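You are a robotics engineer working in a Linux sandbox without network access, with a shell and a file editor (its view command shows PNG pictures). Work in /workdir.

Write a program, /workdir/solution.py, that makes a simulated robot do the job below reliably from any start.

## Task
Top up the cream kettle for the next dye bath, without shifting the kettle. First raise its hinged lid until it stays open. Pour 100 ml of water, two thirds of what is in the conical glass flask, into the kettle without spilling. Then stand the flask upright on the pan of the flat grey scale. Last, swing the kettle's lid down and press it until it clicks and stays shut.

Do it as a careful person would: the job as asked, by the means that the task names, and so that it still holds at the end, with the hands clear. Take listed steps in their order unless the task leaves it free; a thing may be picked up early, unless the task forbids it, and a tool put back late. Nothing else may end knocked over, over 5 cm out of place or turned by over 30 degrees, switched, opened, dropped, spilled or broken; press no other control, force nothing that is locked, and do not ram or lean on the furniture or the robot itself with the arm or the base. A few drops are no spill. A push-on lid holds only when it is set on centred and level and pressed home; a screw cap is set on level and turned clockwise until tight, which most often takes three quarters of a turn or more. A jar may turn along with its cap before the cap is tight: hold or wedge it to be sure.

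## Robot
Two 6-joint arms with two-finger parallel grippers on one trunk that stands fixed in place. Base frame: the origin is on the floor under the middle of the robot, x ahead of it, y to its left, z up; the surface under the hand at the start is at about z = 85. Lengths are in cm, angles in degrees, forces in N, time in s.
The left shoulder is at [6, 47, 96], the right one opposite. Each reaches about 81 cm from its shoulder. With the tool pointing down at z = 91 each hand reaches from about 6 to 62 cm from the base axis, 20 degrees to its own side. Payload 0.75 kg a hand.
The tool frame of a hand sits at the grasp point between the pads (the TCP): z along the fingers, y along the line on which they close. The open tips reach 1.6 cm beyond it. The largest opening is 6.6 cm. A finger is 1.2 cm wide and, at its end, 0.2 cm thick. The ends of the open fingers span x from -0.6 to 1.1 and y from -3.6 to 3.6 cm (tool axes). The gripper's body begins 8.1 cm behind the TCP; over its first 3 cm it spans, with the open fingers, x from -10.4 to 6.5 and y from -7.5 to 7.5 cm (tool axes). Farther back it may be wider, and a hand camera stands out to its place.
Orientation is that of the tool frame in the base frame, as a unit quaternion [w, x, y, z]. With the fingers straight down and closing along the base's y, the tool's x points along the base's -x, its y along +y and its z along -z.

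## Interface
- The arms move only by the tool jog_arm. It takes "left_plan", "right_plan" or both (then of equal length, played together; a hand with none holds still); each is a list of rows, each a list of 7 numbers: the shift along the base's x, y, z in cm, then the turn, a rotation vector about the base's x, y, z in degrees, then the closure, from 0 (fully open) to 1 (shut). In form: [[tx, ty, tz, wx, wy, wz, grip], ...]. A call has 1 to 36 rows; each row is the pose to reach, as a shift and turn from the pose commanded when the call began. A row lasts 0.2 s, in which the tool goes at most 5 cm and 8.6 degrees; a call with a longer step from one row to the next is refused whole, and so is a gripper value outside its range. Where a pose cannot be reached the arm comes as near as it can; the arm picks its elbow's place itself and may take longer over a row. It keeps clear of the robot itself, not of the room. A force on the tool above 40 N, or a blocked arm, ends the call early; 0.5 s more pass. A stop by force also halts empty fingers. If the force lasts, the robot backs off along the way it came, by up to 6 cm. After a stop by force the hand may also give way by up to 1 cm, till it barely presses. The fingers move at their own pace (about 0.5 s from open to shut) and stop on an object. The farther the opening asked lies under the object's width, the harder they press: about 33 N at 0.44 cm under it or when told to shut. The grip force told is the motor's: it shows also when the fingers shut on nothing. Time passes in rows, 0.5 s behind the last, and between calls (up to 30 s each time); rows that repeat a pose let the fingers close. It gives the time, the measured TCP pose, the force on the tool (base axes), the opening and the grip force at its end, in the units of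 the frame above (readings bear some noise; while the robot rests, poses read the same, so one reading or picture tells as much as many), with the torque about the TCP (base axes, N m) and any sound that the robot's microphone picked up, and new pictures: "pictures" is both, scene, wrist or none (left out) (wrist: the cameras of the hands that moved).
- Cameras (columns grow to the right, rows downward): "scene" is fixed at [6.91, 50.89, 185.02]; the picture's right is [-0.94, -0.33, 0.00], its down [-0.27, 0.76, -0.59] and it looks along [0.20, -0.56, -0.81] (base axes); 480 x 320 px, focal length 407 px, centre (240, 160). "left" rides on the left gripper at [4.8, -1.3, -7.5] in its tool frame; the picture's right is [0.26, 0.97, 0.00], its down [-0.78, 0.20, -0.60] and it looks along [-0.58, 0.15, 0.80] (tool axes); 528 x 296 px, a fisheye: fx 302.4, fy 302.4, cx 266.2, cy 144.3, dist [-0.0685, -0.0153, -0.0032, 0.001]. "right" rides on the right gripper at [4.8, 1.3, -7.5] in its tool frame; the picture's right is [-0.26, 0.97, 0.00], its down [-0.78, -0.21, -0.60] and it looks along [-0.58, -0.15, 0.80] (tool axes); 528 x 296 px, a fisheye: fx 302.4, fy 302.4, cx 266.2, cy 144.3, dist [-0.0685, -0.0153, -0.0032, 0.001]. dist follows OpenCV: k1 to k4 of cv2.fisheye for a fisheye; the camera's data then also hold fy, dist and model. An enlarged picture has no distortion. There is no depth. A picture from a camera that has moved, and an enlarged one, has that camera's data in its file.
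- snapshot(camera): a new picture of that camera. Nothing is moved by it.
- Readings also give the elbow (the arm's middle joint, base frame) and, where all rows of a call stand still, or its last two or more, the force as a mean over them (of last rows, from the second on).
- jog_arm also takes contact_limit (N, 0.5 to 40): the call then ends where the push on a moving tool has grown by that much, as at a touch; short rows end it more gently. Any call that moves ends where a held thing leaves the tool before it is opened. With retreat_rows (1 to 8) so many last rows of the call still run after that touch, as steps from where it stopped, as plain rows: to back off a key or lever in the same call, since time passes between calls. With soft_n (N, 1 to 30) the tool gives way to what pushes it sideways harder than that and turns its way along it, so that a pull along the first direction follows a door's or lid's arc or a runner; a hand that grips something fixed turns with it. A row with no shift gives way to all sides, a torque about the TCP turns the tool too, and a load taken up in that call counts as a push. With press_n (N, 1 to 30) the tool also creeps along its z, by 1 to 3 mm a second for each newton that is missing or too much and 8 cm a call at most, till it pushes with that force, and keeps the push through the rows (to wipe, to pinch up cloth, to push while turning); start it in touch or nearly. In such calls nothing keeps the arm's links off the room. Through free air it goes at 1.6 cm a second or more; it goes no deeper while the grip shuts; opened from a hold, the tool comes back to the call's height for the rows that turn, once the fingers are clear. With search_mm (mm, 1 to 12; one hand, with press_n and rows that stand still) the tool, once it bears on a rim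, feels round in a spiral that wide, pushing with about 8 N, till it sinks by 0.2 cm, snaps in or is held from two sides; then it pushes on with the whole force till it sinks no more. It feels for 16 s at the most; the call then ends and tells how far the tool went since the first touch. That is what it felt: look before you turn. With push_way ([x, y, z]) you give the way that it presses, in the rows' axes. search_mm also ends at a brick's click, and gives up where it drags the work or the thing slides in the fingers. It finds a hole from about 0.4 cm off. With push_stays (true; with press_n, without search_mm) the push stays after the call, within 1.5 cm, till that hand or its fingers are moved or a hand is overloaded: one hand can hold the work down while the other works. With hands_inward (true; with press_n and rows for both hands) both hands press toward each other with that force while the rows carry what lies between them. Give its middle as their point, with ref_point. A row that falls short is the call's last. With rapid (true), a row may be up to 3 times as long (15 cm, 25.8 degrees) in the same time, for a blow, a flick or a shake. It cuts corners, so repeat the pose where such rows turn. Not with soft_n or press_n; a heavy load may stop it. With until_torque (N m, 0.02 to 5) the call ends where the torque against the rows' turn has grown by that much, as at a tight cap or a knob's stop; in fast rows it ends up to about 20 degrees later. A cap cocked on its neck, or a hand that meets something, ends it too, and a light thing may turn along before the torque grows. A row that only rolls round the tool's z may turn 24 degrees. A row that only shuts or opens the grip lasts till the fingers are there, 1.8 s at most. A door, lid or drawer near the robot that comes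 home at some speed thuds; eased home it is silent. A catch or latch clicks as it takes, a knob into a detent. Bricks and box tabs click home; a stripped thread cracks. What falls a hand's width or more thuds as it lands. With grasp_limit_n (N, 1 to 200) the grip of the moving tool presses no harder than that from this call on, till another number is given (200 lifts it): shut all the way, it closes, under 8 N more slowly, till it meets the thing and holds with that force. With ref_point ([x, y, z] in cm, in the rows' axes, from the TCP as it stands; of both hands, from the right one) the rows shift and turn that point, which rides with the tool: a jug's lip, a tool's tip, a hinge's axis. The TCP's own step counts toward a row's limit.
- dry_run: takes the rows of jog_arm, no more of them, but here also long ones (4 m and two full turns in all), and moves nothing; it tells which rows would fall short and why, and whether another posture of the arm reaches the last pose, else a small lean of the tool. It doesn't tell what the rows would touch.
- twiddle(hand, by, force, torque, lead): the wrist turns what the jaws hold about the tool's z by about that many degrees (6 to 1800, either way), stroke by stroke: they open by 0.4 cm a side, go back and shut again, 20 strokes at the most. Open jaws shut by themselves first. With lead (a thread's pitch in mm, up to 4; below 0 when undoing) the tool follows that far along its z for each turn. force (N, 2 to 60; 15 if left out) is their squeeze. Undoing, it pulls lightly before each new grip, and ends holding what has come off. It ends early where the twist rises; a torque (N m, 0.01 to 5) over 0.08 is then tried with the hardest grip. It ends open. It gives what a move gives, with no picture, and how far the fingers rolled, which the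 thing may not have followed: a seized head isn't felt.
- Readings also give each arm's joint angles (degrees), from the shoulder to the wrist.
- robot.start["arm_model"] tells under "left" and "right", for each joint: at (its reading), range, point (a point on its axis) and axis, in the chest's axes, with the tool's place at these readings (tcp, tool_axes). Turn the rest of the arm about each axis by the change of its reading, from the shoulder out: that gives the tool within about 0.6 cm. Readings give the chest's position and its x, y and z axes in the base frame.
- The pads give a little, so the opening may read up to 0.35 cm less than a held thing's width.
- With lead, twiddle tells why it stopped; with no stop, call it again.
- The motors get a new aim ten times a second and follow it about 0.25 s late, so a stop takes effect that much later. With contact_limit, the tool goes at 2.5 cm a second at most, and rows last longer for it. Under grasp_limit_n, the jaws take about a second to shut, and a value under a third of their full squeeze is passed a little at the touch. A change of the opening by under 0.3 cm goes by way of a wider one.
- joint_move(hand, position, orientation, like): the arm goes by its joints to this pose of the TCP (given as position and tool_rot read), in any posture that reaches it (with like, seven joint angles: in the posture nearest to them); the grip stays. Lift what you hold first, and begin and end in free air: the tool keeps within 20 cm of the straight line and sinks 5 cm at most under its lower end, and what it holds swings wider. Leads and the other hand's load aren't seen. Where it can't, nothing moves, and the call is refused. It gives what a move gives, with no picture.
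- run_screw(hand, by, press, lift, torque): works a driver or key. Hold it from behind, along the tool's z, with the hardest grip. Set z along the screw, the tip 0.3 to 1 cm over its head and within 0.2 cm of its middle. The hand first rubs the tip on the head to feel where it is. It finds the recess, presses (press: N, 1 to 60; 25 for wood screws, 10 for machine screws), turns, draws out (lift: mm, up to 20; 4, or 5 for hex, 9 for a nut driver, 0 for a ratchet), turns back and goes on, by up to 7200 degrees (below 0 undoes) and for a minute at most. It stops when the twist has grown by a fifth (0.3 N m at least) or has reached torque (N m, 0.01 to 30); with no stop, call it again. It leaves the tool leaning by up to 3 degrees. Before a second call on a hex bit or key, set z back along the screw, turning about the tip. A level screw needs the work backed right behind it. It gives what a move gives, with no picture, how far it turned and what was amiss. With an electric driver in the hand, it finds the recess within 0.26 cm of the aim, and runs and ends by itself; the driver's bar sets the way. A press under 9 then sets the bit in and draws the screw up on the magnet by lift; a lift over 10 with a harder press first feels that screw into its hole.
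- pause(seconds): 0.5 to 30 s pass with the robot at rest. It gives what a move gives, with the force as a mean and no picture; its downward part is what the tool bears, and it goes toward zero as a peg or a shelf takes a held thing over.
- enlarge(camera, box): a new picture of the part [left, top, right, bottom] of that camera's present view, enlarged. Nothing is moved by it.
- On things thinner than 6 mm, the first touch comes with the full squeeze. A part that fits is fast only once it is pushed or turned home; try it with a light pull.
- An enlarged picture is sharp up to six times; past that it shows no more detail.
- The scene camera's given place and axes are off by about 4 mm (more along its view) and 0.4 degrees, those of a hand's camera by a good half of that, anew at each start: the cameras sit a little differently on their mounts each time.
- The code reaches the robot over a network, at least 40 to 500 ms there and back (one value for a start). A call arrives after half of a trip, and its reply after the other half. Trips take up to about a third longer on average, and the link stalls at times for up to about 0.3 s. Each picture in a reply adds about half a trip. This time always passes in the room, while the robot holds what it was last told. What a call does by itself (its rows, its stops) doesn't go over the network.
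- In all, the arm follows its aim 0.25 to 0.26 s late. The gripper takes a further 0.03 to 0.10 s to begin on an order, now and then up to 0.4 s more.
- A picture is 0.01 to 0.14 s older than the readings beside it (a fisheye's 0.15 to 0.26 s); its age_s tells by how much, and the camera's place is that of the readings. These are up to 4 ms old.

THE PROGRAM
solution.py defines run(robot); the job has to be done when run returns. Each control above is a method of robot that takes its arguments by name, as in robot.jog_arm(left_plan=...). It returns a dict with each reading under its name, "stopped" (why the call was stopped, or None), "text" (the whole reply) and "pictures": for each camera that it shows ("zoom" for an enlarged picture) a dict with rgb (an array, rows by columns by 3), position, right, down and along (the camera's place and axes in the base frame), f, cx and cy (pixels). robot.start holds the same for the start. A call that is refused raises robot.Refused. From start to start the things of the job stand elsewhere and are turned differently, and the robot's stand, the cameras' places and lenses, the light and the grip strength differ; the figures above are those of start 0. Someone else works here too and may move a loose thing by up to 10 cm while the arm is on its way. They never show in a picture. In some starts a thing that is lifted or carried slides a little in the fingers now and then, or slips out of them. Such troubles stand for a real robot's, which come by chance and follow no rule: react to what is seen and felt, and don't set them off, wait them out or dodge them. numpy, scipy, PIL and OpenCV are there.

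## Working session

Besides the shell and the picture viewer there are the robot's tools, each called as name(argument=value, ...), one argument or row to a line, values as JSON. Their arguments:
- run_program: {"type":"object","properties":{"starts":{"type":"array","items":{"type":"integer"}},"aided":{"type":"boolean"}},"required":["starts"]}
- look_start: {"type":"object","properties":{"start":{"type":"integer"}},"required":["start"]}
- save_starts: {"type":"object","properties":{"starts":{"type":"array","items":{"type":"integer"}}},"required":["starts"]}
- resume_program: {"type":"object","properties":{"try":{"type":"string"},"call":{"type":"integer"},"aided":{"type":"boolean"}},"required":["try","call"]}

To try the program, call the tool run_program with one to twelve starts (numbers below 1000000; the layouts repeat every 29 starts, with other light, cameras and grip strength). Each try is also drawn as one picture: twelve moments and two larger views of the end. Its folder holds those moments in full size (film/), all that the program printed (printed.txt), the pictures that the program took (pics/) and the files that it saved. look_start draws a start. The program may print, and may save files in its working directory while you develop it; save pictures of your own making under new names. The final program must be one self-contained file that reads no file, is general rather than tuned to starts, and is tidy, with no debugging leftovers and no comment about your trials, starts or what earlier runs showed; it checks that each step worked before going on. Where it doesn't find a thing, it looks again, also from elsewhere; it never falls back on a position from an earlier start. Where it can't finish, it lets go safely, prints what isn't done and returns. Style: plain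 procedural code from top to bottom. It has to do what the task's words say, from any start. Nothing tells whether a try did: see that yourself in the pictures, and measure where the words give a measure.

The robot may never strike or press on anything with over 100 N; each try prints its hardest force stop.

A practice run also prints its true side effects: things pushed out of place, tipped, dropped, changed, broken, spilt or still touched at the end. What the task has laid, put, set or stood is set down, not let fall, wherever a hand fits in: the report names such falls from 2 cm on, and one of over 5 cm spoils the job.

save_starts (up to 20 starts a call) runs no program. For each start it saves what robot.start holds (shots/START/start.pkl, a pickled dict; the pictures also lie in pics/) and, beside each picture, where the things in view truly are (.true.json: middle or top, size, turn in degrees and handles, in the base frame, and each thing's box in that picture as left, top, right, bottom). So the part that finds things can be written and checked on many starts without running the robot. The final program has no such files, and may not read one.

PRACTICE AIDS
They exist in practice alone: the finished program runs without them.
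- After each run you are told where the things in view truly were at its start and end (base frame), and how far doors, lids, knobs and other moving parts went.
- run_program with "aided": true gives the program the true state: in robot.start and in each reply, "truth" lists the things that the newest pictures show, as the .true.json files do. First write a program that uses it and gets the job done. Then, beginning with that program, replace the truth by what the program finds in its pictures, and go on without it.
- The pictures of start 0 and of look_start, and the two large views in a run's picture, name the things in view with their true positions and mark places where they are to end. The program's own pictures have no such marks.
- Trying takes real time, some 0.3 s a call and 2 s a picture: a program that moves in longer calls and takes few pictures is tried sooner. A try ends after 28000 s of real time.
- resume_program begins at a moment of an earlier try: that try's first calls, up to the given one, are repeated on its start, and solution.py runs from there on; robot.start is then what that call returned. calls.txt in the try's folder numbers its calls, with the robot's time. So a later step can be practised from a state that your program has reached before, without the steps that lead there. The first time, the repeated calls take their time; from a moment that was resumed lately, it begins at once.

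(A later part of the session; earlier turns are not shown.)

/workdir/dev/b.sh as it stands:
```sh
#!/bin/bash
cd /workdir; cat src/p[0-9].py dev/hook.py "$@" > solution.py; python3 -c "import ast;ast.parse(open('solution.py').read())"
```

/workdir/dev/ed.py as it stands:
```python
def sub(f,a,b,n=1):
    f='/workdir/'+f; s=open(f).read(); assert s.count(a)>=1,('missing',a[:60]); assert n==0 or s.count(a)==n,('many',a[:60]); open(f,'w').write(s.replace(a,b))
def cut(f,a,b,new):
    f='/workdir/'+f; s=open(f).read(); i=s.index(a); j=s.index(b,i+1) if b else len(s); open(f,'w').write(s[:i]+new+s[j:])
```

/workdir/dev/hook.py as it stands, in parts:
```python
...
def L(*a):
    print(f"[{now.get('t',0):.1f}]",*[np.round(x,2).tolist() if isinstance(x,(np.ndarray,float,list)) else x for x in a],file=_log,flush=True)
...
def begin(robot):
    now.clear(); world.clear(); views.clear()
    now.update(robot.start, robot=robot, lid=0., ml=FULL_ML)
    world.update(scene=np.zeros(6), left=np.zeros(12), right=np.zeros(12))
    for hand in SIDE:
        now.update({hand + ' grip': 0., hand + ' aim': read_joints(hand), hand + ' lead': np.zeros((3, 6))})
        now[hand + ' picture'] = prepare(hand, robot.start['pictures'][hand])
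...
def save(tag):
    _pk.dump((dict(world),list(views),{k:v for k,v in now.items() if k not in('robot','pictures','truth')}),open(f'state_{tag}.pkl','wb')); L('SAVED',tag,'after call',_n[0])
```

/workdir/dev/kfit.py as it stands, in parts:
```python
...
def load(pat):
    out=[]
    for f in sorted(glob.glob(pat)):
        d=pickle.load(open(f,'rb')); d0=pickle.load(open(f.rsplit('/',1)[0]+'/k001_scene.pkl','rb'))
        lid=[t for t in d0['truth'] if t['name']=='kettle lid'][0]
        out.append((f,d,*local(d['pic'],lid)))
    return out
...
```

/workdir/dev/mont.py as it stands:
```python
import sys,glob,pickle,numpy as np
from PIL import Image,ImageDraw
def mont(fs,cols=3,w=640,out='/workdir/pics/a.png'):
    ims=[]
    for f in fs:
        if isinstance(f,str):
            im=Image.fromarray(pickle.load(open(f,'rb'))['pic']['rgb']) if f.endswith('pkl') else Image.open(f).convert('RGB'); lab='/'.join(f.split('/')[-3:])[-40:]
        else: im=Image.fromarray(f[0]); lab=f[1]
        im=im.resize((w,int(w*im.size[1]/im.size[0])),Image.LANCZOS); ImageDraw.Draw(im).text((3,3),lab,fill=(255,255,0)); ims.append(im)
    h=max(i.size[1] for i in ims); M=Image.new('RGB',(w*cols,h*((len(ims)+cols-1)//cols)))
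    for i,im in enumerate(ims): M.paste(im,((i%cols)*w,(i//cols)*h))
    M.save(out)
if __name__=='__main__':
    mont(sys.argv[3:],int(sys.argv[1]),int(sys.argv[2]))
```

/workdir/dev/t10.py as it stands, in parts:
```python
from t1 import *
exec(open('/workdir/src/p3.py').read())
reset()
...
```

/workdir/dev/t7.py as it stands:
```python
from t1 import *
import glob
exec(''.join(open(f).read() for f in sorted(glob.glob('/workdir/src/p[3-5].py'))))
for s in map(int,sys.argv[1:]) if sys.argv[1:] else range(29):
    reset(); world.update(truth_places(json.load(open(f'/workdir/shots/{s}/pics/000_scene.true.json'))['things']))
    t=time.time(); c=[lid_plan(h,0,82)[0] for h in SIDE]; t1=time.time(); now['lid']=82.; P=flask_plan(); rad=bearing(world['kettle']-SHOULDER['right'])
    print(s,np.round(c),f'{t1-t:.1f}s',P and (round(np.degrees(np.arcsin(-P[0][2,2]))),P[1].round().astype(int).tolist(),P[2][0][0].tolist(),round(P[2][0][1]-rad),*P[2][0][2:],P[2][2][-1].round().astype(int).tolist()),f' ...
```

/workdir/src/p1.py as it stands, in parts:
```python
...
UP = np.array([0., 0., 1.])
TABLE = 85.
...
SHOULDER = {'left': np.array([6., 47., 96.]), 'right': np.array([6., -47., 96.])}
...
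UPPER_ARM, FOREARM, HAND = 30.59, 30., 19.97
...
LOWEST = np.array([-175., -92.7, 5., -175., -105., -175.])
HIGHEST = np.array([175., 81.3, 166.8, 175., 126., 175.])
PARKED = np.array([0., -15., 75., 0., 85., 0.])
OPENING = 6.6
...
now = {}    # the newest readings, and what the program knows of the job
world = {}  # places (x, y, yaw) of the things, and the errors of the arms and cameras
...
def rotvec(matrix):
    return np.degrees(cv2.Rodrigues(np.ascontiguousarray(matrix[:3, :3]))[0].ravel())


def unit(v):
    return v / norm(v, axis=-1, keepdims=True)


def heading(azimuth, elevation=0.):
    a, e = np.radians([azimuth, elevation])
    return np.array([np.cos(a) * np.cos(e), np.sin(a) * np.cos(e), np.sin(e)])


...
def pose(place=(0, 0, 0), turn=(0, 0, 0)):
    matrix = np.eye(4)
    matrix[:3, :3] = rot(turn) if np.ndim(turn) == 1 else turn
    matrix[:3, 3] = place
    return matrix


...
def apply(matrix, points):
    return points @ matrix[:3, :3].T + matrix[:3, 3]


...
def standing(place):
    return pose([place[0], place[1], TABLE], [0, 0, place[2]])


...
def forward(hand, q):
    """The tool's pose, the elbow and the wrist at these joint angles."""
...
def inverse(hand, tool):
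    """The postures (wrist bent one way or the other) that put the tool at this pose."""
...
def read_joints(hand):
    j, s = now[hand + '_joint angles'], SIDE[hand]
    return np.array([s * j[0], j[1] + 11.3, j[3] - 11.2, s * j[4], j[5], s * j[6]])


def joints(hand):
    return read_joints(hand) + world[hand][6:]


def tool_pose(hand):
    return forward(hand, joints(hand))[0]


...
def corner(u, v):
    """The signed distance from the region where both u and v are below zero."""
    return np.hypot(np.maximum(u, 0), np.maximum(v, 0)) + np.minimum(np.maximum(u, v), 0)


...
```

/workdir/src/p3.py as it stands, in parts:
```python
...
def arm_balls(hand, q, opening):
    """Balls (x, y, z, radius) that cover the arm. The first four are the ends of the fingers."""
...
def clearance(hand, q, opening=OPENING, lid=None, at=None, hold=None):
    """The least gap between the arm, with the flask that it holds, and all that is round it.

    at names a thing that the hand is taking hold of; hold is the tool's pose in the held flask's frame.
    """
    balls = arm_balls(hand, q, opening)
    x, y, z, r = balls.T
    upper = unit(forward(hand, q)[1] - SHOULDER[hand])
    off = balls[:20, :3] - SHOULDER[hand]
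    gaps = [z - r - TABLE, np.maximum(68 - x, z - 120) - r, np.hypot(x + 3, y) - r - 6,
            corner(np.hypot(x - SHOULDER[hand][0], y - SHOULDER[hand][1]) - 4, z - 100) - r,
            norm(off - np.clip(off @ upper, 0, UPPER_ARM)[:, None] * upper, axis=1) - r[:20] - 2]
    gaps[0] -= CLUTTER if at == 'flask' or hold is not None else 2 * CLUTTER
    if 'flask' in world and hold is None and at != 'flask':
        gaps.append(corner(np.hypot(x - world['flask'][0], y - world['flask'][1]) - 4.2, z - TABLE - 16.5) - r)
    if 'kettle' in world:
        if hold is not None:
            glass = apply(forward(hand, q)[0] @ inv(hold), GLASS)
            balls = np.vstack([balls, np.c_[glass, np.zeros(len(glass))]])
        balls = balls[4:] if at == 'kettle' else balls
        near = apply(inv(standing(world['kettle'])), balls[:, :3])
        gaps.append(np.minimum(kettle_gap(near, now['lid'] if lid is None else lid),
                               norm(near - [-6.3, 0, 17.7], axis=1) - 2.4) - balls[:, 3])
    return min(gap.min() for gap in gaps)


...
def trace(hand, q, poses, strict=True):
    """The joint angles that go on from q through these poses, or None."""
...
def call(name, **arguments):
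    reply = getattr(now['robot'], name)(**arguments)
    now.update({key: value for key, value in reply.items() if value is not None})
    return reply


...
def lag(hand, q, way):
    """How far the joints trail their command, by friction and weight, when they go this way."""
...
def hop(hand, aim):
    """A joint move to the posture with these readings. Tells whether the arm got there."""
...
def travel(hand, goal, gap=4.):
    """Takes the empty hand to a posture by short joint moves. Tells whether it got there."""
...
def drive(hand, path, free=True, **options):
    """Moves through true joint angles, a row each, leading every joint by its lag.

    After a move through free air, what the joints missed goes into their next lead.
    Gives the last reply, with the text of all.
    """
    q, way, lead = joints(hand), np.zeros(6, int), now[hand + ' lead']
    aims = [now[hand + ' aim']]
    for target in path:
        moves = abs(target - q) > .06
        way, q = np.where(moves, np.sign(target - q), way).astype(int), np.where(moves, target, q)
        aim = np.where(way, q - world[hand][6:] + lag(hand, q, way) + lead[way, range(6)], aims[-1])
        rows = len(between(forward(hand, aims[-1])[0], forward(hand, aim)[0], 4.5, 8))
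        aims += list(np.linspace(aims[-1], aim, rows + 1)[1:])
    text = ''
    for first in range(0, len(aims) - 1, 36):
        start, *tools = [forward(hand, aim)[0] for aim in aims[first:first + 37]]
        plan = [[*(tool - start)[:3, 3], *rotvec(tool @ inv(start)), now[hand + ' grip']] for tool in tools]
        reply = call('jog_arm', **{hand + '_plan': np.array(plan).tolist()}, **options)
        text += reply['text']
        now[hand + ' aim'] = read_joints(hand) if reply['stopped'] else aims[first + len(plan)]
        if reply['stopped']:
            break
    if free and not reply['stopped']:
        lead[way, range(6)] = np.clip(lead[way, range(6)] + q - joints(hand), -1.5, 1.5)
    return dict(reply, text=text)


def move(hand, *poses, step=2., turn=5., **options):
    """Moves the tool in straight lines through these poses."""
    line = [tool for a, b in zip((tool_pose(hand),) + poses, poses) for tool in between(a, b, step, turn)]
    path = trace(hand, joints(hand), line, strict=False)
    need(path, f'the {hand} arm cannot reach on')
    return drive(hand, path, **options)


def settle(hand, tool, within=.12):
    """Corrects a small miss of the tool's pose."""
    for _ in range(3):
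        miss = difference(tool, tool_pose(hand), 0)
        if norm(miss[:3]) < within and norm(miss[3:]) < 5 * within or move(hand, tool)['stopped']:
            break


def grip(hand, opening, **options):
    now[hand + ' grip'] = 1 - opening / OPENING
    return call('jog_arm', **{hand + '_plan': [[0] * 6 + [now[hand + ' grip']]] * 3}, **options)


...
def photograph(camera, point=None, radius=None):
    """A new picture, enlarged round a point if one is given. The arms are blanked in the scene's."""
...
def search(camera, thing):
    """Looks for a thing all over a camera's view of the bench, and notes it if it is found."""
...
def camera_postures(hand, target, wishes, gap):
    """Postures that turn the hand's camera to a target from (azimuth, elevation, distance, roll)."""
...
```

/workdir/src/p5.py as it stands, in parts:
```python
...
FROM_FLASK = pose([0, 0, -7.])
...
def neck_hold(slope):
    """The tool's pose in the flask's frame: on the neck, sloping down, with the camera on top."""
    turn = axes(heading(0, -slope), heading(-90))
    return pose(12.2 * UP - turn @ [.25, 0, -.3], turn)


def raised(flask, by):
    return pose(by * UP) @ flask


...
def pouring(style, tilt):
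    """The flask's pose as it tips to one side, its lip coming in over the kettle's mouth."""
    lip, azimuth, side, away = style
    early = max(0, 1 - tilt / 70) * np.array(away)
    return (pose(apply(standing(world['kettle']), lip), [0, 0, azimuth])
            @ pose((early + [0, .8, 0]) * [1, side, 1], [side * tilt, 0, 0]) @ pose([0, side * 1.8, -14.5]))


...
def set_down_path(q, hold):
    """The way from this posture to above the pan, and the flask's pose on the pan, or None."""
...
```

View /workdir/runs/016_start3/film.png

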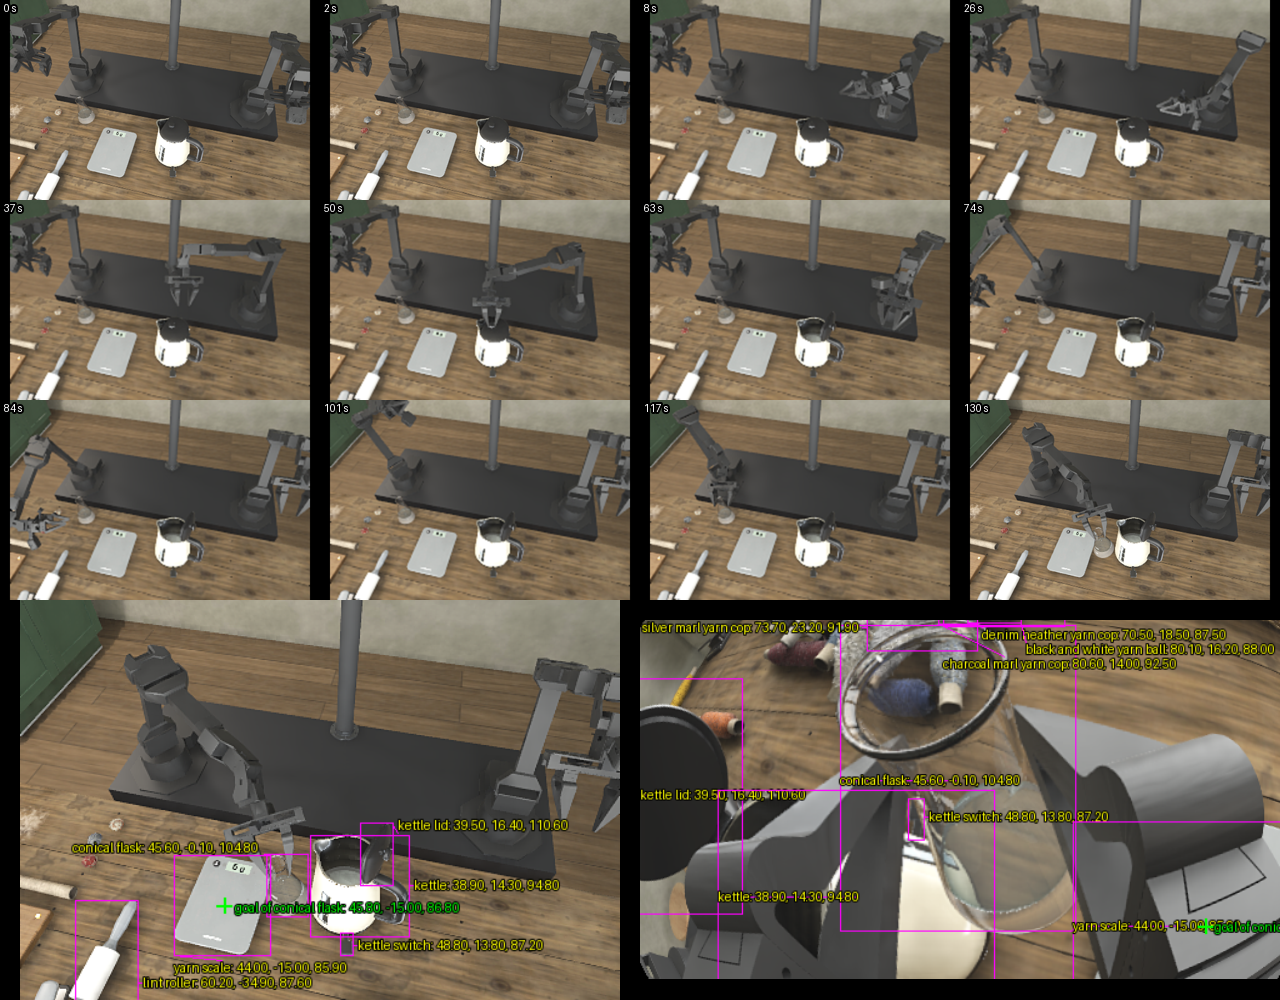

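```bash
cd /workdir; grep "drive miss" runs/016_start3/log.txt | tail -9 | cut -c1-250; grep "remember" runs/016_start3/log.txt | tail -3 | cut -c1-420;  grep -v "remember\|drive miss" runs/016_start13/log.txt | cut -c1-260 | tail -22; python3 dev/mont.py 3 528 runs/016_start3/k0{83,88,90,92,94}_right.pkl runs/016_start3/f014_left.jpg
```

```text
[59.7]   drive miss [0.02, -0.25, 0.2, 0.89, 0.36, 0.3] dq [-3.2, -9.2, 1.6, -0.5, 9.2, 0.7] lag [-0.07, -1.29, 0.28, -0.12, -0.38, 0.17]
[110.2]   drive miss [0.1, -0.9, -0.54, 1.77, -4.61, 10.01] dq [6.1, 20.0, 23.0, -27.5, -17.5, -28.7] lag [1.26, 3.28, 3.16, -4.17, -3.06, -4.37]
[112.3]   drive miss [-0.89, -0.43, -0.3, 1.38, -5.49, 7.2] dq [-27.1, 5.6, 2.1, -10.4, 26.2, -2.8] lag [1.29, 4.98, 3.09, -9.19, -4.0, 1.2]
[114.2]   drive miss [-0.05, -1.25, -0.53, 2.31, -4.28, 9.02] dq [-15.4, 10.3, -1.9, -17.8, 13.8, 13.8] lag [0.07, 5.24, 1.29, -11.35, -5.76, 2.37]
[115.6]   drive miss [-1.09, -0.11, -0.57, 0.29, -5.46, 8.93] dq [-1.0, -0.3, 1.4, 1.3, -0.3, -0.7] lag [-0.12, 5.54, 2.55, -12.65, -6.22, 3.65]
[117.0]   drive miss [-1.02, -0.12, -0.56, 0.41, -5.33, 9.06] dq [-0.2, -0.1, 0.0, -0.3, 0.2, 0.2] lag [-0.11, 5.64, 2.55, -12.35, -6.42, 3.45]
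[118.4]   drive miss [-0.96, -0.08, -0.63, 0.29, -4.97, 9.04] dq [0.5, -0.1, 0.1, 0.0, -0.7, 0.2] lag [-0.59, 5.74, 2.45, -12.35, -5.72, 3.25]
[122.8]   drive miss [-1.45, 0.1, -0.36, -0.93, -6.72, 8.38] dq [-0.3, -10.8, -11.2, 27.8, -3.3, -33.7] lag [-0.38, 0.05, 2.15, -11.7, -1.07, 0.09]
[129.7]   drive miss [-2.91, -0.28, 1.0, -0.48, -8.58, 8.77] dq [-2.3, 66.8, -73.8, 24.5, 15.8, -34.4] lag [-0.07, -1.05, 3.26, -19.06, 3.24, 7.67]
[94.2]  remember scale [44.15, -14.8, 0.47] right [0.23, -0.09, -0.32, -0.1, -0.09, 0.05, 2.03, 0.27, -0.57, -5.11, -0.62, 4.85] misfit [2.1, 0.9, 1.8, 1.9, 2.9, 1.8, 0.9, 2.4, 1.8, 1.4, 1.7, 1.6, 1.6] [44.0, -15.0, 0.0]
[110.2]  remember flask [29.23, -34.98, -1.72] right [0.35, -0.07, -0.42, -0.06, 0.04, 0.04, 1.98, 0.14, -0.14, -5.07, -1.02, 4.67] misfit [2.5, 1.2, 1.5, 1.8, 3.0, 1.8, 0.9, 2.3, 1.6, 1.8, 2.0, 1.1, 1.7, 2.1] [28.9, -35.0, 92.2, 0.0]
[112.3]  remember flask [29.25, -35.0, -1.83] right [0.35, -0.05, -0.5, -0.05, 0.14, 0.04, 1.97, 0.15, -0.11, -5.09, -1.07, 4.64] misfit [2.5, 1.3, 1.5, 1.8, 3.0, 1.8, 0.9, 2.3, 1.6, 1.6, 2.1, 0.9, 1.7, 1.3, 2.7] [28.9, -35.0, 92.2, 0.0]
[116.6]  call 82 joint_move right 0 q [-39, -43, 137, -79, -39, -64] F [10.1, -2.8, 5.2] w 6.59 0.0  
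[118.5]  call 83 joint_move right 0 q [-58, -46, 149, -121, -78, -110] F [8.6, -6.9, 4.7] w 6.59 0.0  
[119.9]  call 84 joint_move right 0 q [-57, -33, 154, -113, -83, -125] F [1.9, 4.1, 7.7] w 6.59 0.1  
[119.9] REFUSED joint_move it found no way there; nothing moved
[121.7]  call 85 jog_arm right 11 q [-57, -32, 155, -112, -84, -127] F [-1.5, 3.7, 7.0] w 6.59 0.1  right hand out of reach, approached as far as the arm can: row 3 (row 3: the arm would meet the robot's body; short by 0.4 cm and 2.0 degrees)
[121.7] travel True
[121.7]  fit 27 right 6.0 q 0.48
[121.7] moved False
[123.9]  call 87 jog_arm right 3 q [-41, -33, 155, -108, -69, -121] F [-7.5, 0.1, 8.2] w 6.59 0.0  right hand out of reach, approached as far as the arm can: row 3 (row 3: the arm would meet the robot's body; short by 1.4 cm and 3.0 degrees)
[123.9]  fit 28 right 6.0 q 0.48
[123.9] moved False
[126.5]  call 89 jog_arm right 5 q [-21, -26, 153, -94, -53, -126] F [-11.8, 1.2, -0.6] w 6.59 0.1  
[128.2]  call 90 jog_arm right 4 q [-21, -27, 155, -95, -53, -125] F [-0.3, 4.6, 7.9] w 6.59 0.1  
[129.8]  call 91 jog_arm right 4 q [-22, -28, 154, -96, -53, -124] F [-0.3, 3.6, 8.3] w 6.59 0.0  
[131.5]  call 92 jog_arm right 4 q [-21, -28, 154, -95, -53, -124] F [0.0, 4.7, 7.9] w 6.59 0.1  
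[133.6]  call 94 jog_arm right 3 q [-22, -28, 155, -95, -54, -124] F [0.2, -1.3, 5.3] w 3.15 32.7  
[136.0]  call 96 jog_arm right 5 q [-21, -38, 144, -111, -58, -99] F [0.4, 4.4, -9.3] w 3.15 32.2  
[136.0] {'lid': 82.0, 'kettle': [37.5, 16.1, -136.0], 'flask': [33.1, -38.6, 99.5, 3.0], 'scale': [44.0, -15.0, 0.0]}
[136.0] (array([ 1,  0, 36]), np.float64(75.71983921118539), 1, (-15, 4, 1))
[143.8]  call 98 jog_arm right 28 q [70, 8, 82, -166, -31, -25] F [-3.6, -14.0, -8.7] w 3.15 32.7  
[143.8] {'lid': 82.0, 'kettle': [37.5, 16.1, -136.0], 'flask': [23.8, 4.0, 111.8, 4.0], 'scale': [44.0, -15.0, 0.0]}
[143.8] SAVED ready after call 99
```

View /workdir/pics/a.png

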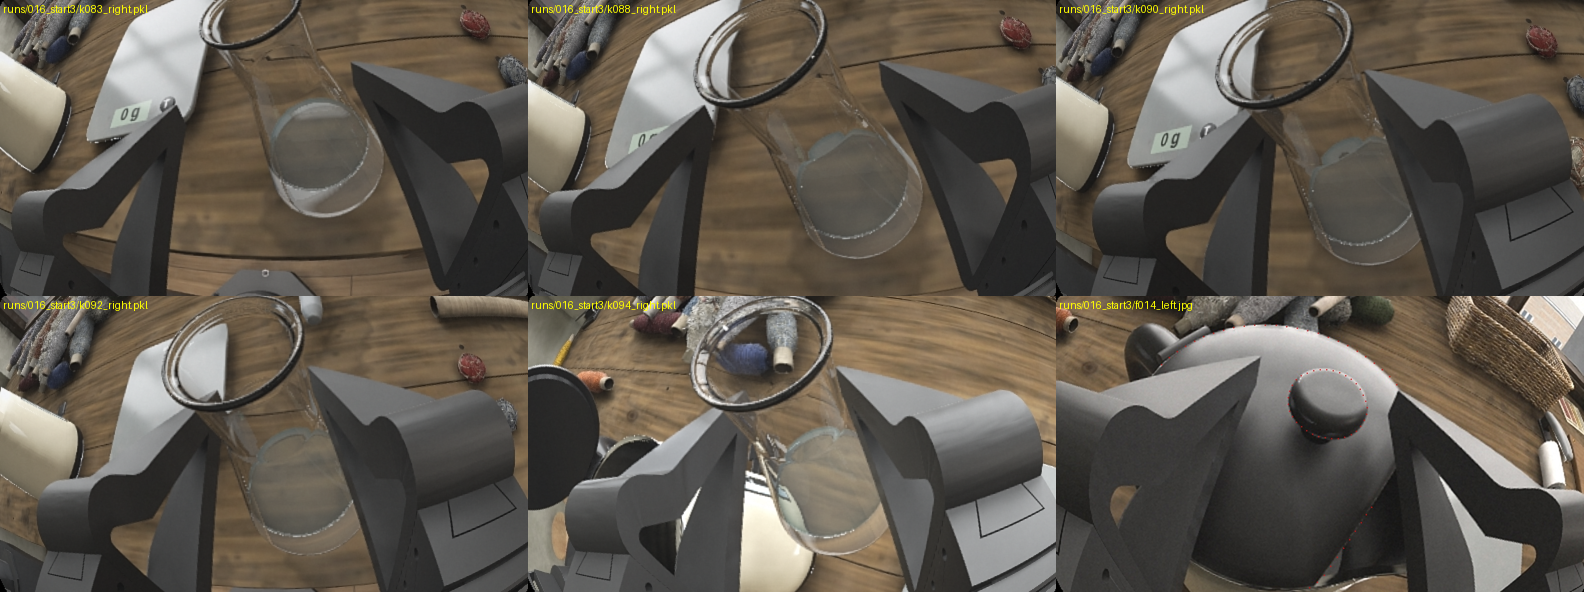

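```bash
cd /workdir; cat > dev/x6.py <<'E'
import re
def run(robot):
    begin(robot); hand='right'; dice=np.random.default_rng(1); out=[]
    for base in ([0,0,110,80,50,90],[0,0,110,-80,50,-90],[0,0,110,90,-50,90],[0,0,110,-90,-50,-90]):
        base=np.array(base,float)
        travel(hand,np.r_[base[:4],np.sign(joints(hand)[4])*30,base[5]]); travel(hand,base); hop(hand,base); a=now[hand+' aim']; T0=forward(hand,a)[0]; L('base',base,read_joints(hand))
        for k in range(70):
            while True:
                f=pose(SHOULDER[hand]*[1,1,0]+dice.uniform(8,26)*heading(dice.uniform(-30,70))+[0,0,TABLE+dice.uniform(0,8)],[0,0,dice.uniform(-180,180)])
                Q=[q for q in inverse(hand,f@neck_hold(dice.uniform(5,45))) if q[4]*base[4]>0 and q[3]*base[3]>0 and (q>LOWEST+2).all() and (q<HIGHEST-2).all() and abs(q[4])>15 and 20<abs(q[3])<160]
                if Q: break
            path=np.linspace(a,Q[0],37)[1:]
            rows=[[*(T-T0)[:3,3],*rotvec(T@inv(T0)),0] for T in [forward(hand,q)[0] for q in path]]
            try: t=robot.dry_run(right_plan=np.array(rows).tolist())['text']
            except robot.Refused as e: continue
            out.append((path,t))
    _pk.dump(out,open('dry.pkl','wb'))
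E
dev/b.sh dev/x6.py
```

```text
(no output)
```

run_program(
  starts=[3],
)

```text
start 3: the program ran to its end; ended at 126 s after 301 calls; force stops 0; side effects: none; picture: runs/017_start3/film.png
truly, at the start (base frame, cm): kettle lid middle [38.0, 11.5, 104.9], turned to -0.0 degrees (shut 0.0, open 82.0); conical flask middle [28.9, -35.0, 92.2], turned 40.0 degrees; kettle middle [38.9, 14.2, 94.8], turned 72.0 degrees; yarn scale pan top [45.8, -15.0, 86.8], turned -90.0 degrees; wad of wool waste middle [29.5, -50.5, 85.7], turned 10.0 degrees; wad of wool waste middle [35.0, -53.5, 85.7], turned -40.0 degrees; wad of wool waste middle [41.0, -51.5, 85.7], turned -90.0 degrees; empty paper tube middle [50.0, -64.0, 86.4], turned 90.0 degrees; yarn scale tare button middle [35.4, -20.5, 86.9], slid to -0.0 (shut 0.0, open 0.2); lint roller middle [60.2, -34.9, 87.6], turned 0.0 degrees; threaded madder yarn cop middle [70.0, -59.0, 101.8], turned -90.0 degrees; rust yarn cop middle [53.5, 72.5, 87.6], turned 83.0 degrees
truly, at the end (base frame, cm): kettle lid middle [38.0, 11.5, 104.9], turned to -0.0 degrees (shut 0.0, open 82.0); conical flask middle [28.9, -35.0, 92.2], turned 40.0 degrees; kettle middle [38.9, 14.2, 94.8], turned 72.0 degrees; yarn scale pan top [45.8, -15.0, 86.8], turned -90.0 degrees; lint roller middle [60.2, -34.9, 87.6], turned 0.0 degrees; yarn scale tare button middle [35.4, -20.5, 86.9], slid to -0.0 (shut 0.0, open 0.2); yarn scale middle [44.0, -15.0, 85.9], turned -90.0 degrees; lint roller drum middle [65.8, -34.9, 87.6], turned to -0.0 degrees (shut 0.0, open 360.0); wad of wool waste middle [41.0, -51.5, 85.7], turned -90.0 degrees; wad of wool waste middle [35.0, -53.5, 85.7], turned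 -40.0 degrees; wad of wool waste middle [29.5, -50.5, 85.7], turned 10.0 degrees; stapler arm middle [76.1, -40.0, 89.1], turned to -0.0 degrees (shut 0.0, open 9.0); empty paper tube middle [50.0, -64.0, 86.4], turned 90.0 degrees; stapler middle [76.0, -40.0, 86.6], turned 10.0 degrees; rust yarn cop middle [53.5, 72.5, 87.6], turned 83.0 degrees
truly, parts that move: kettle lid turns from 0 (shut) to 82 (open) degrees: -0 at the start, -0 to -0 on the way, -0 at the end; yarn scale tare button slides from 0 (shut) to 2 (open) mm: -0 at the start, -0 to -0 on the way, -0 at the end; lint roller drum turns from 0 (shut) to 360 (open) degrees: -0 at the start, -0 to -0 on the way, -0 at the end; stapler arm turns from 0 (shut) to 9 (open) degrees: -0 at the start, -0 to -0 on the way, -0 at the end; left bench drawer slides from 0 (shut) to 330 (open) mm: 0 at the start, 0 to 0 on the way, 0 at the end; reel crank turns from 0 (shut) to 360 (open) degrees: 0 at the start, 0 to 0 on the way, 0 at the end; metre pointer turns from 0 (shut) to 360 (open) degrees: 0 at the start, 0 to 0 on the way, 0 at the end
```

```bash
cd /workdir/dev; grep base ../runs/017_start3/log.txt; cat > t11.py <<'E'
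from t1 import *
import re
exec(open('/workdir/src/p3.py').read())
D=pickle.load(open('/workdir/runs/017_start3/dry.pkl','rb')); print(len(D))
import collections
print(collections.Counter(re.sub(r'[\d.]+','#',t)[:110] for p,t in D).most_common(6))
print([t for p,t in D if 'body' in t][0][:600])
def feats(q):
    b=arm_balls('right',q,6.6)[:21]; tool,el,wr=forward('right',q); up=unit(el-SHOULDER['right']); off=b[:,:3]-SHOULDER['right']
    d1=corner(np.hypot(*off[:,:2].T),b[:,2]-96)-b[:,3]; d2=norm(off-np.clip(off@up,0,UPPER_ARM)[:,None]*up,axis=1)-b[:,3]
    return d1.min(),d1.argmin(),d2.min(),d2.argmin(),(b[:,2]-b[:,3]).min()
ok=[]
for p,t in D:
    m=re.search(r'row (\d+)[^;]*?body',t)
    if m:
        k=int(re.search(r'rows? (\d+)',t).group(1))-1; print(k,p[k].round().astype(int),np.round(feats(p[k]),1))
    elif 'every row' in t: ok.append(feats(p[-1]))
ok=np.array(ok); print(len(ok),np.sort(ok[:,0])[:12].round(1),np.sort(ok[:,2])[:12].round(1))
E
python3 t11.py | cut -c1-700 | head -70
```

```text
[6.1] base [0.0, 0.0, 110.0, 80.0, 50.0, 90.0] [-0.1, -0.1, 110.3, 79.8, 50.2, 89.7]
[37.6] base [0.0, 0.0, 110.0, -80.0, 50.0, -90.0] [0.0, 0.1, 110.2, -79.9, 50.2, -89.8]
[71.0] base [0.0, 0.0, 110.0, 90.0, -50.0, 90.0] [0.1, 0.3, 110.3, 90.1, -49.9, 90.1]
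[103.4] base [0.0, 0.0, 110.0, -90.0, -50.0, -90.0] [0.0, 0.1, 110.2, -90.4, -50.2, -90.1]
280
[('every row is in reach', 249), ("right hand would fall short: row # (row #: the arm would meet the robot's body; short by # cm and # degrees; n", 8), ("right hand would fall short: row #, #, #, # (row #: the arm would meet the robot's body; short by # cm and # d", 4), ("right hand would fall short: row #, # (row #: the arm would meet the robot's body; short by # cm and # degrees", 4), ("right hand would fall short: row #, #, #, #, # (row #: the arm would meet the robot's body; short by # cm and ", 4), ("right hand would fall short: row #, #, # (row #: the arm would meet the robot's body; short by # cm and # degr", 4)]
right hand would fall short: row 33, 34, 35, 36 (row 33: the arm would meet the robot's body; short by 0.9 cm and 1.0 degrees; no clear posture reaches the last pose from here; it does with the tool turned by [-23.0, 4.0, -19.0] degrees about the base axes)
32 [-79 -19 141  39 109  36] [ 6.9  9.   4.9  9.  94.5]
27 [-92 -13 145  39  98  34] [ 5.3  9.   4.5 11.  91.2]
34 [-11  -6 141  43 117  30] [ 7.9  9.   5.1  9.  93.2]
27 [-44 -16 144  43  99  39] [ 6.3 11.   5.1 11.  92.5]
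35 [-37 -13 141  41 112  33] [ 7.2  9.   5.   9.  93.7]
31 [-80 -11 144  40 100  32] [ 5.5  9.   4.6 11.  91.3]
33 [-91 -30 141  38 105  46] [ 7.2  7.   5.5  9.  96.8]
31 [-36 -20 139  34 105  35] [ 6.2  7.   5.2  7.  95. ]
27 [-71 -19 144  47 106  42] [ 7.3 11.   5.1 11.  93.6]
35 [ 81 -12 134 -32 123 -28] [ 8.8  4.   4.9  6.  96.5]
35 [ 90 -15 139 -40 121 -33] [ 8.6  6.   4.8  6.  95.7]
33 [ 91 -34 142 -43 112 -49] [ 7.4 17.   5.6 10.  97.4]
33 [102 -23 147 -51  95 -47] [ 6.8 10.   5.7 10.  92.8]
34 [  41  -64  149  -30   53 -141] [ 3.  17.   3.  17.  96.8]
29 [127 -22 142 -37 101 -38] [ 5.9  8.   4.9  8.  94.2]
32 [126  -5 142 -39 105 -28] [ 5.9  8.   4.9  8.  90.9]
32 [ 82 -21 135 -34 114 -36] [ 8.   6.   5.6  6.  97.4]
35 [136 -20 135 -30 110 -34] [ 6.9  4.   5.2  6.  96.9]
28 [112  -7 141 -39 107 -33] [ 6.8  8.   5.4  8.  92. ]
30 [116 -21 148 -53  99 -44] [ 6.7 10.   5.2 10.  92.5]
35 [ 40 -22 133 -29 114 -35] [ 7.5  0.   5.7  6.  98.5]
34 [  7 -57 155 146 -32  40] [ 4.6 17.   4.6 17.  93.8]
29 [ 92  -5 149 127 -93 147] [ 5.8 10.   5.2 10.  88.9]
35 [ 94 -63 155 105 -62  85] [ 6.4 17.   6.4 17.  95.9]
34 [103 -23 155 113 -91 134] [ 7.4 10.   6.5 10.  91. ]
31 [ 79 -59 152 108 -83  90] [ 5.7 17.   5.7 17.  96.7]
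33 [ -47  -20  150 -124  -95 -137] [ 6.6 11.   5.6 11.  91.6]
32 [ -40  -63  154 -109  -69  -84] [ 5.3 17.   5.3 17.  95.6]
35 [ -19  -16  151 -116 -102 -140] [ 7.4 11.   5.8 11.  91.9]
35 [ -55  -47  153 -123  -77 -100] [ 4.5 17.   4.5 17.  93.9]
31 [ -66  -59  154 -109  -81  -91] [ 5.2 17.   5.2 17.  95.6]
249 [3.8 4.6 4.6 4.7 5.  5.1 5.2 5.6 5.6 5.7 5.9 6.2] [3.8 4.6 4.6 4.7 4.8 5.  5.1 5.1 5.5 5.6 5.6 5.7]
```

```bash
cd /workdir; python3 - <<'E'
import sys; sys.path.insert(0,'dev')
from ed import *
sub('src/p3.py','''            corner(np.hypot(x - SHOULDER[hand][0], y - SHOULDER[hand][1]) - 4, z - 100) - r,
            norm(off - np.clip(off @ upper, 0, UPPER_ARM)[:, None] * upper, axis=1) - r[:20] - 2]''','''            corner(norm(off[:, :2], axis=1), off[:, 2]) - r[:20] - 6,
            norm(off - np.clip(off @ upper, 0, UPPER_ARM)[:, None] * upper, axis=1) - r[:20] - 6]''')
cut('src/p3.py','''        text += reply['text']''','def move(','''        text += reply['text']
        now[hand + ' aim'] = aims[first + len(plan)]
        if reply['stopped'] or 'out of reach' in reply['text']:
            now[hand + ' aim'] = read_joints(hand) + (0 if reply['stopped'] else lag(hand, q, 0))
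            return dict(reply, text=text, stopped=reply['stopped'] or 'out of reach')
    if free:
        missed = lead[way, range(6)] + q - joints(hand)
        lead[way, range(6)] = np.clip(missed, -1, 1)
        now[hand + ' aim'] = now[hand + ' aim'] - (missed - lead[way, range(6)])
    return dict(reply, text=text)


''')
E
cd dev; time python3 t7.py
```

```text
0 [159. 148.] 0.3s (20, [-34, -20, 148, 77, 75, 54], [-2, 0, 25], 36, -1, (-15, 4, 1), [32, 51, 40, 68, 68, 98]) 0.7s
1 [149. 144.] 0.2s (20, [-54, -31, 154, 73, 79, 59], [-2, 0, 25], 12, 1, (-16, 0, 5), [57, -2, 106, 69, 18, 106]) 1.6s
2 [inf inf] 0.2s (11, [76, 7, 138, -85, 80, -36], [-0.5, -1.5, 25.0], -28, 1, (-15, 4, 1), [83, 46, 54, -84, 54, -86]) 0.5s
3 [229.  inf] 0.2s (20, [102, -28, 152, 111, -85, 125], [-0.5, 0.0, 26.5], -28, -1, (0, 12, 3), [56, 26, 73, 119, -24, 66]) 0.9s
4 [142. 142.] 0.3s (20, [-23, -15, 145, 94, 54, 54], [-2.0, 0.0, 26.5], 12, 1, (-16, 0, 5), [56, -18, 116, 57, 23, 118]) 2.0s
5 [143. 178.] 0.2s (20, [-49, -32, 154, 71, 82, 59], [-0.5, 0.0, 26.5], 12, 1, (-16, 0, 5), [58, -3, 104, 64, 22, 111]) 1.3s
6 [142. 157.] 0.3s (20, [0, -40, 156, 83, 55, 71], [-0.5, 0.0, 26.5], 12, 1, (-16, 0, 5), [54, -9, 110, 63, 23, 111]) 1.4s
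7 [228.  inf] 0.2s (20, [62, -16, 146, 86, -53, 126], [-0.5, 0.0, 26.5], -20, -1, (-8, 10, 1), [55, 15, 92, 103, -15, 82]) 0.9s
8 [ inf 143.] 0.2s (11, [67, -16, 157, -85, 80, -40], [-0.5, 0.0, 26.5], -20, 1, (-15, 4, 1), [88, 23, 87, -94, 46, -73]) 3.4s
9 [155.  inf] 0.2s (20, [-15, -31, 153, 93, 47, 63], [-2, 0, 25], 12, 1, (-16, 0, 5), [51, 8, 95, 67, 18, 108]) 0.8s
10 [151.  inf] 0.2s (20, [2, -3, 136, -84, -53, -129], [-0.5, -1.5, 25.0], 20, 1, (-8, 10, 1), [70, 20, 89, -98, -16, -88]) 0.8s
11 [143. 147.] 0.3s (20, [-64, -8, 140, 52, 99, 38], [-2.0, 0.0, 26.5], 12, 1, (-16, 0, 5), [58, -16, 115, 58, 22, 117]) 1.5s
12 [ inf 255.] 0.2s (11, [80, -16, 157, 92, -78, 140], [-0.5, -1.5, 36.0], -20, -1, (-8, 10, 1), [66, 15, 79, 111, -19, 72]) 2.3s
13 [164.  inf] 0.3s (11, [-53, -18, 158, -96, -81, -140], [1, 0, 36], 12, 1, (-15, 4, 1), [63, 9, 87, -114, -13, -68]) 2.3s
14 [177.  inf] 0.2s (20, [50, -16, 146, 88, -56, 126], [-2, 0, 25], -12, -1, (-16, 0, 5), [64, 17, 84, 120, -18, 65]) 0.4s
15 [172.  inf] 0.2s (11, [-36, 4, 141, 85, 80, 36], [-0.5, 0.0, 26.5], 28, -1, (-8, 10, 1), [32, 57, 31, 75, 55, 100]) 1.8s
16 [ inf 250.] 0.2s (11, [74, 1, 144, 93, -79, 144], [-0.5, 0.0, 36.0], -28, -1, (0, 12, 3), [58, 25, 62, 121, -27, 60]) 3.3s
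17 [189. 251.] 0.2s (11, [-11, 25, 111, 79, 85, 44], [-0.5, 1.5, 30.0], 36, -1, (-15, 4, 1), [34, 44, 48, 79, 68, 93]) 2.3s
18 [139.  inf] 0.2s (20, [-15, -27, 152, -85, -47, -120], [-0.5, -1.5, 25.0], 20, 1, (-8, 10, 1), [58, 16, 94, -94, -16, -92]) 1.0s
19 [161. 261.] 0.2s (11, [68, -5, 150, -78, 85, -35], [-0.5, -1.5, 34.0], -28, 1, (-16, 0, 5), [84, 27, 60, -75, 57, -102]) 3.5s
20 [151.  inf] 0.3s (11, [-36, 1, 144, -82, -71, -145], [1, 0, 36], 20, 1, (-15, 4, 1), [51, 3, 94, -101, -30, -84]) 2.9s
21 [184. 266.] 0.2s (11, [-25, 2, 142, 81, 83, 35], [-0.5, 1.5, 30.0], 28, -1, (-15, 4, 1), [33, 37, 60, 81, 57, 90]) 1.9s
22 [166.  inf] 0.3s (20, [102, -15, 145, -59, 94, -44], [-2, 0, 25], -12, -1, (-16, 0, 5), [72, -1, 105, -70, 19, -105]) 1.1s
23 [142. 182.] 0.2s (20, [-77, -6, 138, 48, 102, 36], [-2, 0, 25], 12, 1, (-16, 0, 5), [50, -10, 114, 68, 20, 107]) 1.5s
24 [183.  inf] 0.3s (20, [59, -26, 151, -93, 50, -60], [-0.5, 0.0, 26.5], -20, -1, (-8, 10, 1), [61, 12, 96, -79, 15, -96]) 1.2s
25 [151.  inf] 0.2s (20, [-11, -10, 142, 92, 57, 52], [-0.5, -1.5, 25.0], 12, 1, (-16, 0, 5), [55, 6, 98, 70, 21, 104]) 1.1s
26 [207.  inf] 0.3s (20, [91, -24, 151, -66, 88, -52], [-0.5, 0.0, 26.5], -28, -1, (0, 12, 3), [57, 12, 92, -70, 21, -104]) 1.4s
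27 [145.  inf] 0.2s (20, [0, -15, 146, -81, -48, -127], [-0.5, 0.0, 26.5], 20, 1, (-15, 4, 1), [53, 11, 98, -98, -27, -91]) 1.2s
28 [145.  inf] 0.2s (20, [-27, -28, 152, 92, 50, 61], [-2, 0, 25], 12, 1, (-16, 0, 5), [57, -1, 105, 70, 19, 105]) 1.2s
real	0m53.615s
user	0m53.209s
sys	0m0.090s
```

```bash
cd /workdir; cat >> dev/x5.py <<'E'
    pour_test()
def raw(): return [t for t in now.get('truth',[]) if t['name'] in('conical flask',)]
def pour_test():
    hold,style=now['hold'],now['style']; lip=apply(standing(world['kettle']),style[0])
    Q=camera_postures('left',lip-3*UP,list(itertools.product(range(-90,91,15),(10,20),(28,),(0,))),5)
    fl=pouring(style,85)[:3,2]
    q=min(Q,key=lambda q:abs(forward('left',q)[0][:3,2]@fl)); L('left',travel('left',q))
    t0=0
    for tilt in (40,60,68,72,75,78,81,84,86,88,90):
        path=trace('right',joints('right'),[pouring(style,t)@hold for t in np.linspace(t0,tilt,int((tilt-t0)/3)+3)[1:]],False); t0=tilt
        r=drive('right',path); photograph('left'); photograph('right'); L('TILT',tilt,raw())
        call('pause',seconds=2)
    photograph('left'); photograph('right')
    drive('right',trace('right',joints('right'),[pouring(style,t)@hold for t in range(87,-1,-3)],False))
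    photograph('left'); photograph('right'); photograph('scene',apply(tool_pose('right')@inv(hold),5*UP),9); save('poured')
    travel('left',PARKED)
    path,goal=set_down_path(joints('right'),hold); drive('right',path); settle('right',raised(goal,5)@hold); L(raw())
    move('right',raised(goal,0)@hold,step=.7); L(raw()); grip('right',OPENING); move('right',tool_pose('right')@FROM_FLASK); L(raw())
    photograph('right'); photograph('scene',apply(goal,3*UP),12)
E
dev/b.sh dev/x5.py
```

```text
(no output)
```

run_program(
  starts=[3,13],
  aided=true,
)

```text
start 3: the program crashed; ended at 131 s after 99 calls; force stops 0; side effects: flask tipped; flask is still touched; picture: runs/018_start3/film.png
truly, at the start (base frame, cm): kettle lid middle [38.0, 11.5, 104.9], turned to -0.0 degrees (shut 0.0, open 82.0); conical flask middle [28.9, -35.0, 92.2], turned 40.0 degrees; kettle middle [38.9, 14.2, 94.8], turned 72.0 degrees; yarn scale pan top [45.8, -15.0, 86.8], turned -90.0 degrees; wad of wool waste middle [29.5, -50.5, 85.7], turned 10.0 degrees; wad of wool waste middle [35.0, -53.5, 85.7], turned -40.0 degrees; wad of wool waste middle [41.0, -51.5, 85.7], turned -90.0 degrees; empty paper tube middle [50.0, -64.0, 86.4], turned 90.0 degrees; yarn scale tare button middle [35.4, -20.5, 86.9], slid to -0.0 (shut 0.0, open 0.2); lint roller middle [60.2, -34.9, 87.6], turned 0.0 degrees; threaded madder yarn cop middle [70.0, -59.0, 101.8], turned -90.0 degrees; rust yarn cop middle [53.5, 72.5, 87.6], turned 83.0 degrees
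truly, at the end (base frame, cm): kettle lid middle [39.4, 16.4, 110.6], turned to 82.0 degrees (shut 0.0, open 82.0); conical flask middle [43.8, 1.0, 108.3], turned 63.0 degrees; kettle middle [38.8, 14.3, 94.8], turned 73.0 degrees; yarn scale pan top [45.8, -15.0, 86.8], turned -90.0 degrees; kettle switch middle [48.8, 13.7, 87.2], turned to 0.0 degrees (shut 0.0, open 14.0); yarn scale middle [44.0, -15.0, 85.9], turned -90.0 degrees; yarn scale tare button middle [35.4, -20.5, 86.9], slid to -0.0 (shut 0.0, open 0.2); navy yarn ball middle [60.6, 22.6, 87.3], turned -173.0 degrees; denim heather yarn cop middle [70.5, 18.5, 87.5], turned -70.0 degrees; silver marl yarn cop middle [73.7, 23.2, 91.9], turned 83.0 degrees
truly, parts that move: kettle lid turns from 0 (shut) to 82 (open) degrees: -0 at the start, -0 to 82 on the way, 82 at the end; yarn scale tare button slides from 0 (shut) to 2 (open) mm: -0 at the start, -0 to -0 on the way, -0 at the end; kettle switch turns from 0 (shut) to 14 (open) degrees: -0 at the start, -0 to -0 on the way, 0 at the end; lint roller drum turns from 0 (shut) to 360 (open) degrees: -0 at the start, -0 to -0 on the way, -0 at the end; left bench drawer slides from 0 (shut) to 330 (open) mm: 0 at the start, 0 to 0 on the way, 0 at the end; stapler arm turns from 0 (shut) to 9 (open) degrees: -0 at the start, -0 to -0 on the way, -0 at the end
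{'lid': 82.0, 'kettle': [38.0, 11.6, 73.0], 'flask': [45.5, -1.5, 107.1, 0.0], 'scale': [44.0, -15.0, 0.0]}
Traceback (most recent call last):
  File "solution.py", line 1074, in run
    pour_test()
    ~~~~~~~~~^^
  File "solution.py", line 1084, in pour_test
    r=drive('right',path); photograph('left'); photograph('right'); L('TILT',tilt,raw())
                                                                    ~^^^^^^^^^^^^^^^^^^^
  File "solution.py", line 997, in L
    print(f"[{now.get('t',0):.1f}]",*[np.round(x,2).tolist() if isinstance(x,(np.ndarray,float,list)) else x for x in a],file=_log,flush=True)
                                      ~~~~~~~~^^^^^
TypeError: unsupported operand type(s) for *: 'dict' and 'float'

start 13: the program crashed; ended at 143 s after 101 calls; force stops 0; side effects: none; picture: runs/018_start13/film.png
truly, at the start (base frame, cm): kettle lid middle [37.5, 16.1, 104.9], turned to -0.0 degrees (shut 0.0, open 82.0); conical flask middle [33.1, -39.3, 92.2], turned -171.0 degrees; kettle middle [35.4, 14.2, 94.8], turned -136.0 degrees; yarn scale pan top [45.8, -15.0, 86.8], turned -90.0 degrees; wad of wool waste middle [29.5, -50.5, 85.7], turned 10.0 degrees; wad of wool waste middle [35.0, -53.5, 85.7], turned -40.0 degrees; wad of wool waste middle [41.0, -51.5, 85.7], turned -90.0 degrees; empty paper tube middle [50.0, -64.0, 86.4], turned 90.0 degrees; yarn scale tare button middle [35.4, -20.5, 86.9], slid to -0.0 (shut 0.0, open 0.2); lint roller middle [60.2, -34.9, 87.6], turned 0.0 degrees; kettle switch middle [27.0, 19.5, 87.2], turned to -0.0 degrees (shut 0.0, open 14.0); rust yarn cop middle [53.5, 72.5, 87.6], turned 83.0 degrees; threaded madder yarn cop middle [70.0, -59.0, 101.8], turned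 -90.0 degrees
truly, at the end (base frame, cm): kettle lid middle [34.0, 12.8, 110.6], turned to 82.0 degrees (shut 0.0, open 82.0); conical flask middle [33.1, -39.3, 92.2], turned -171.0 degrees; kettle middle [35.5, 14.3, 94.8], turned -136.0 degrees; yarn scale pan top [45.8, -15.0, 86.8], turned -90.0 degrees; kettle switch middle [27.1, 19.6, 87.2], turned to 0.0 degrees (shut 0.0, open 14.0); navy yarn ball middle [60.6, 22.6, 87.3], turned -173.0 degrees
truly, parts that move: kettle lid turns from 0 (shut) to 82 (open) degrees: -0 at the start, -0 to 82 on the way, 82 at the end; yarn scale tare button slides from 0 (shut) to 2 (open) mm: -0 at the start, -0 to -0 on the way, -0 at the end; kettle switch turns from 0 (shut) to 14 (open) degrees: -0 at the start, -0 to -0 on the way, 0 at the end; lint roller drum turns from 0 (shut) to 360 (open) degrees: -0 at the start, -0 to -0 on the way, -0 at the end; stapler arm turns from 0 (shut) to 9 (open) degrees: -0 at the start, -0 to -0 on the way, -0 at the end; reel crank turns from 0 (shut) to 360 (open) degrees: 0 at the start, 0 to 0 on the way, 0 at the end
{'lid': 82.0, 'kettle': [37.5, 16.2, -136.0], 'flask': [33.1, -39.3, 92.2, 0.0], 'scale': [44.0, -15.0, 0.0]}
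Traceback (most recent call last):
  File "solution.py", line 1074, in run
    pour_test()
    ~~~~~~~~~^^
  File "solution.py", line 1084, in pour_test
    r=drive('right',path); photograph('left'); photograph('right'); L('TILT',tilt,raw())
                                                                    ~^^^^^^^^^^^^^^^^^^^
  File "solution.py", line 997, in L
    print(f"[{now.get('t',0):.1f}]",*[np.round(x,2).tolist() if isinstance(x,(np.ndarray,float,list)) else x for x in a],file=_log,flush=True)
                                      ~~~~~~~~^^^^^
TypeError: unsupported operand type(s) for *: 'dict' and 'float'
```

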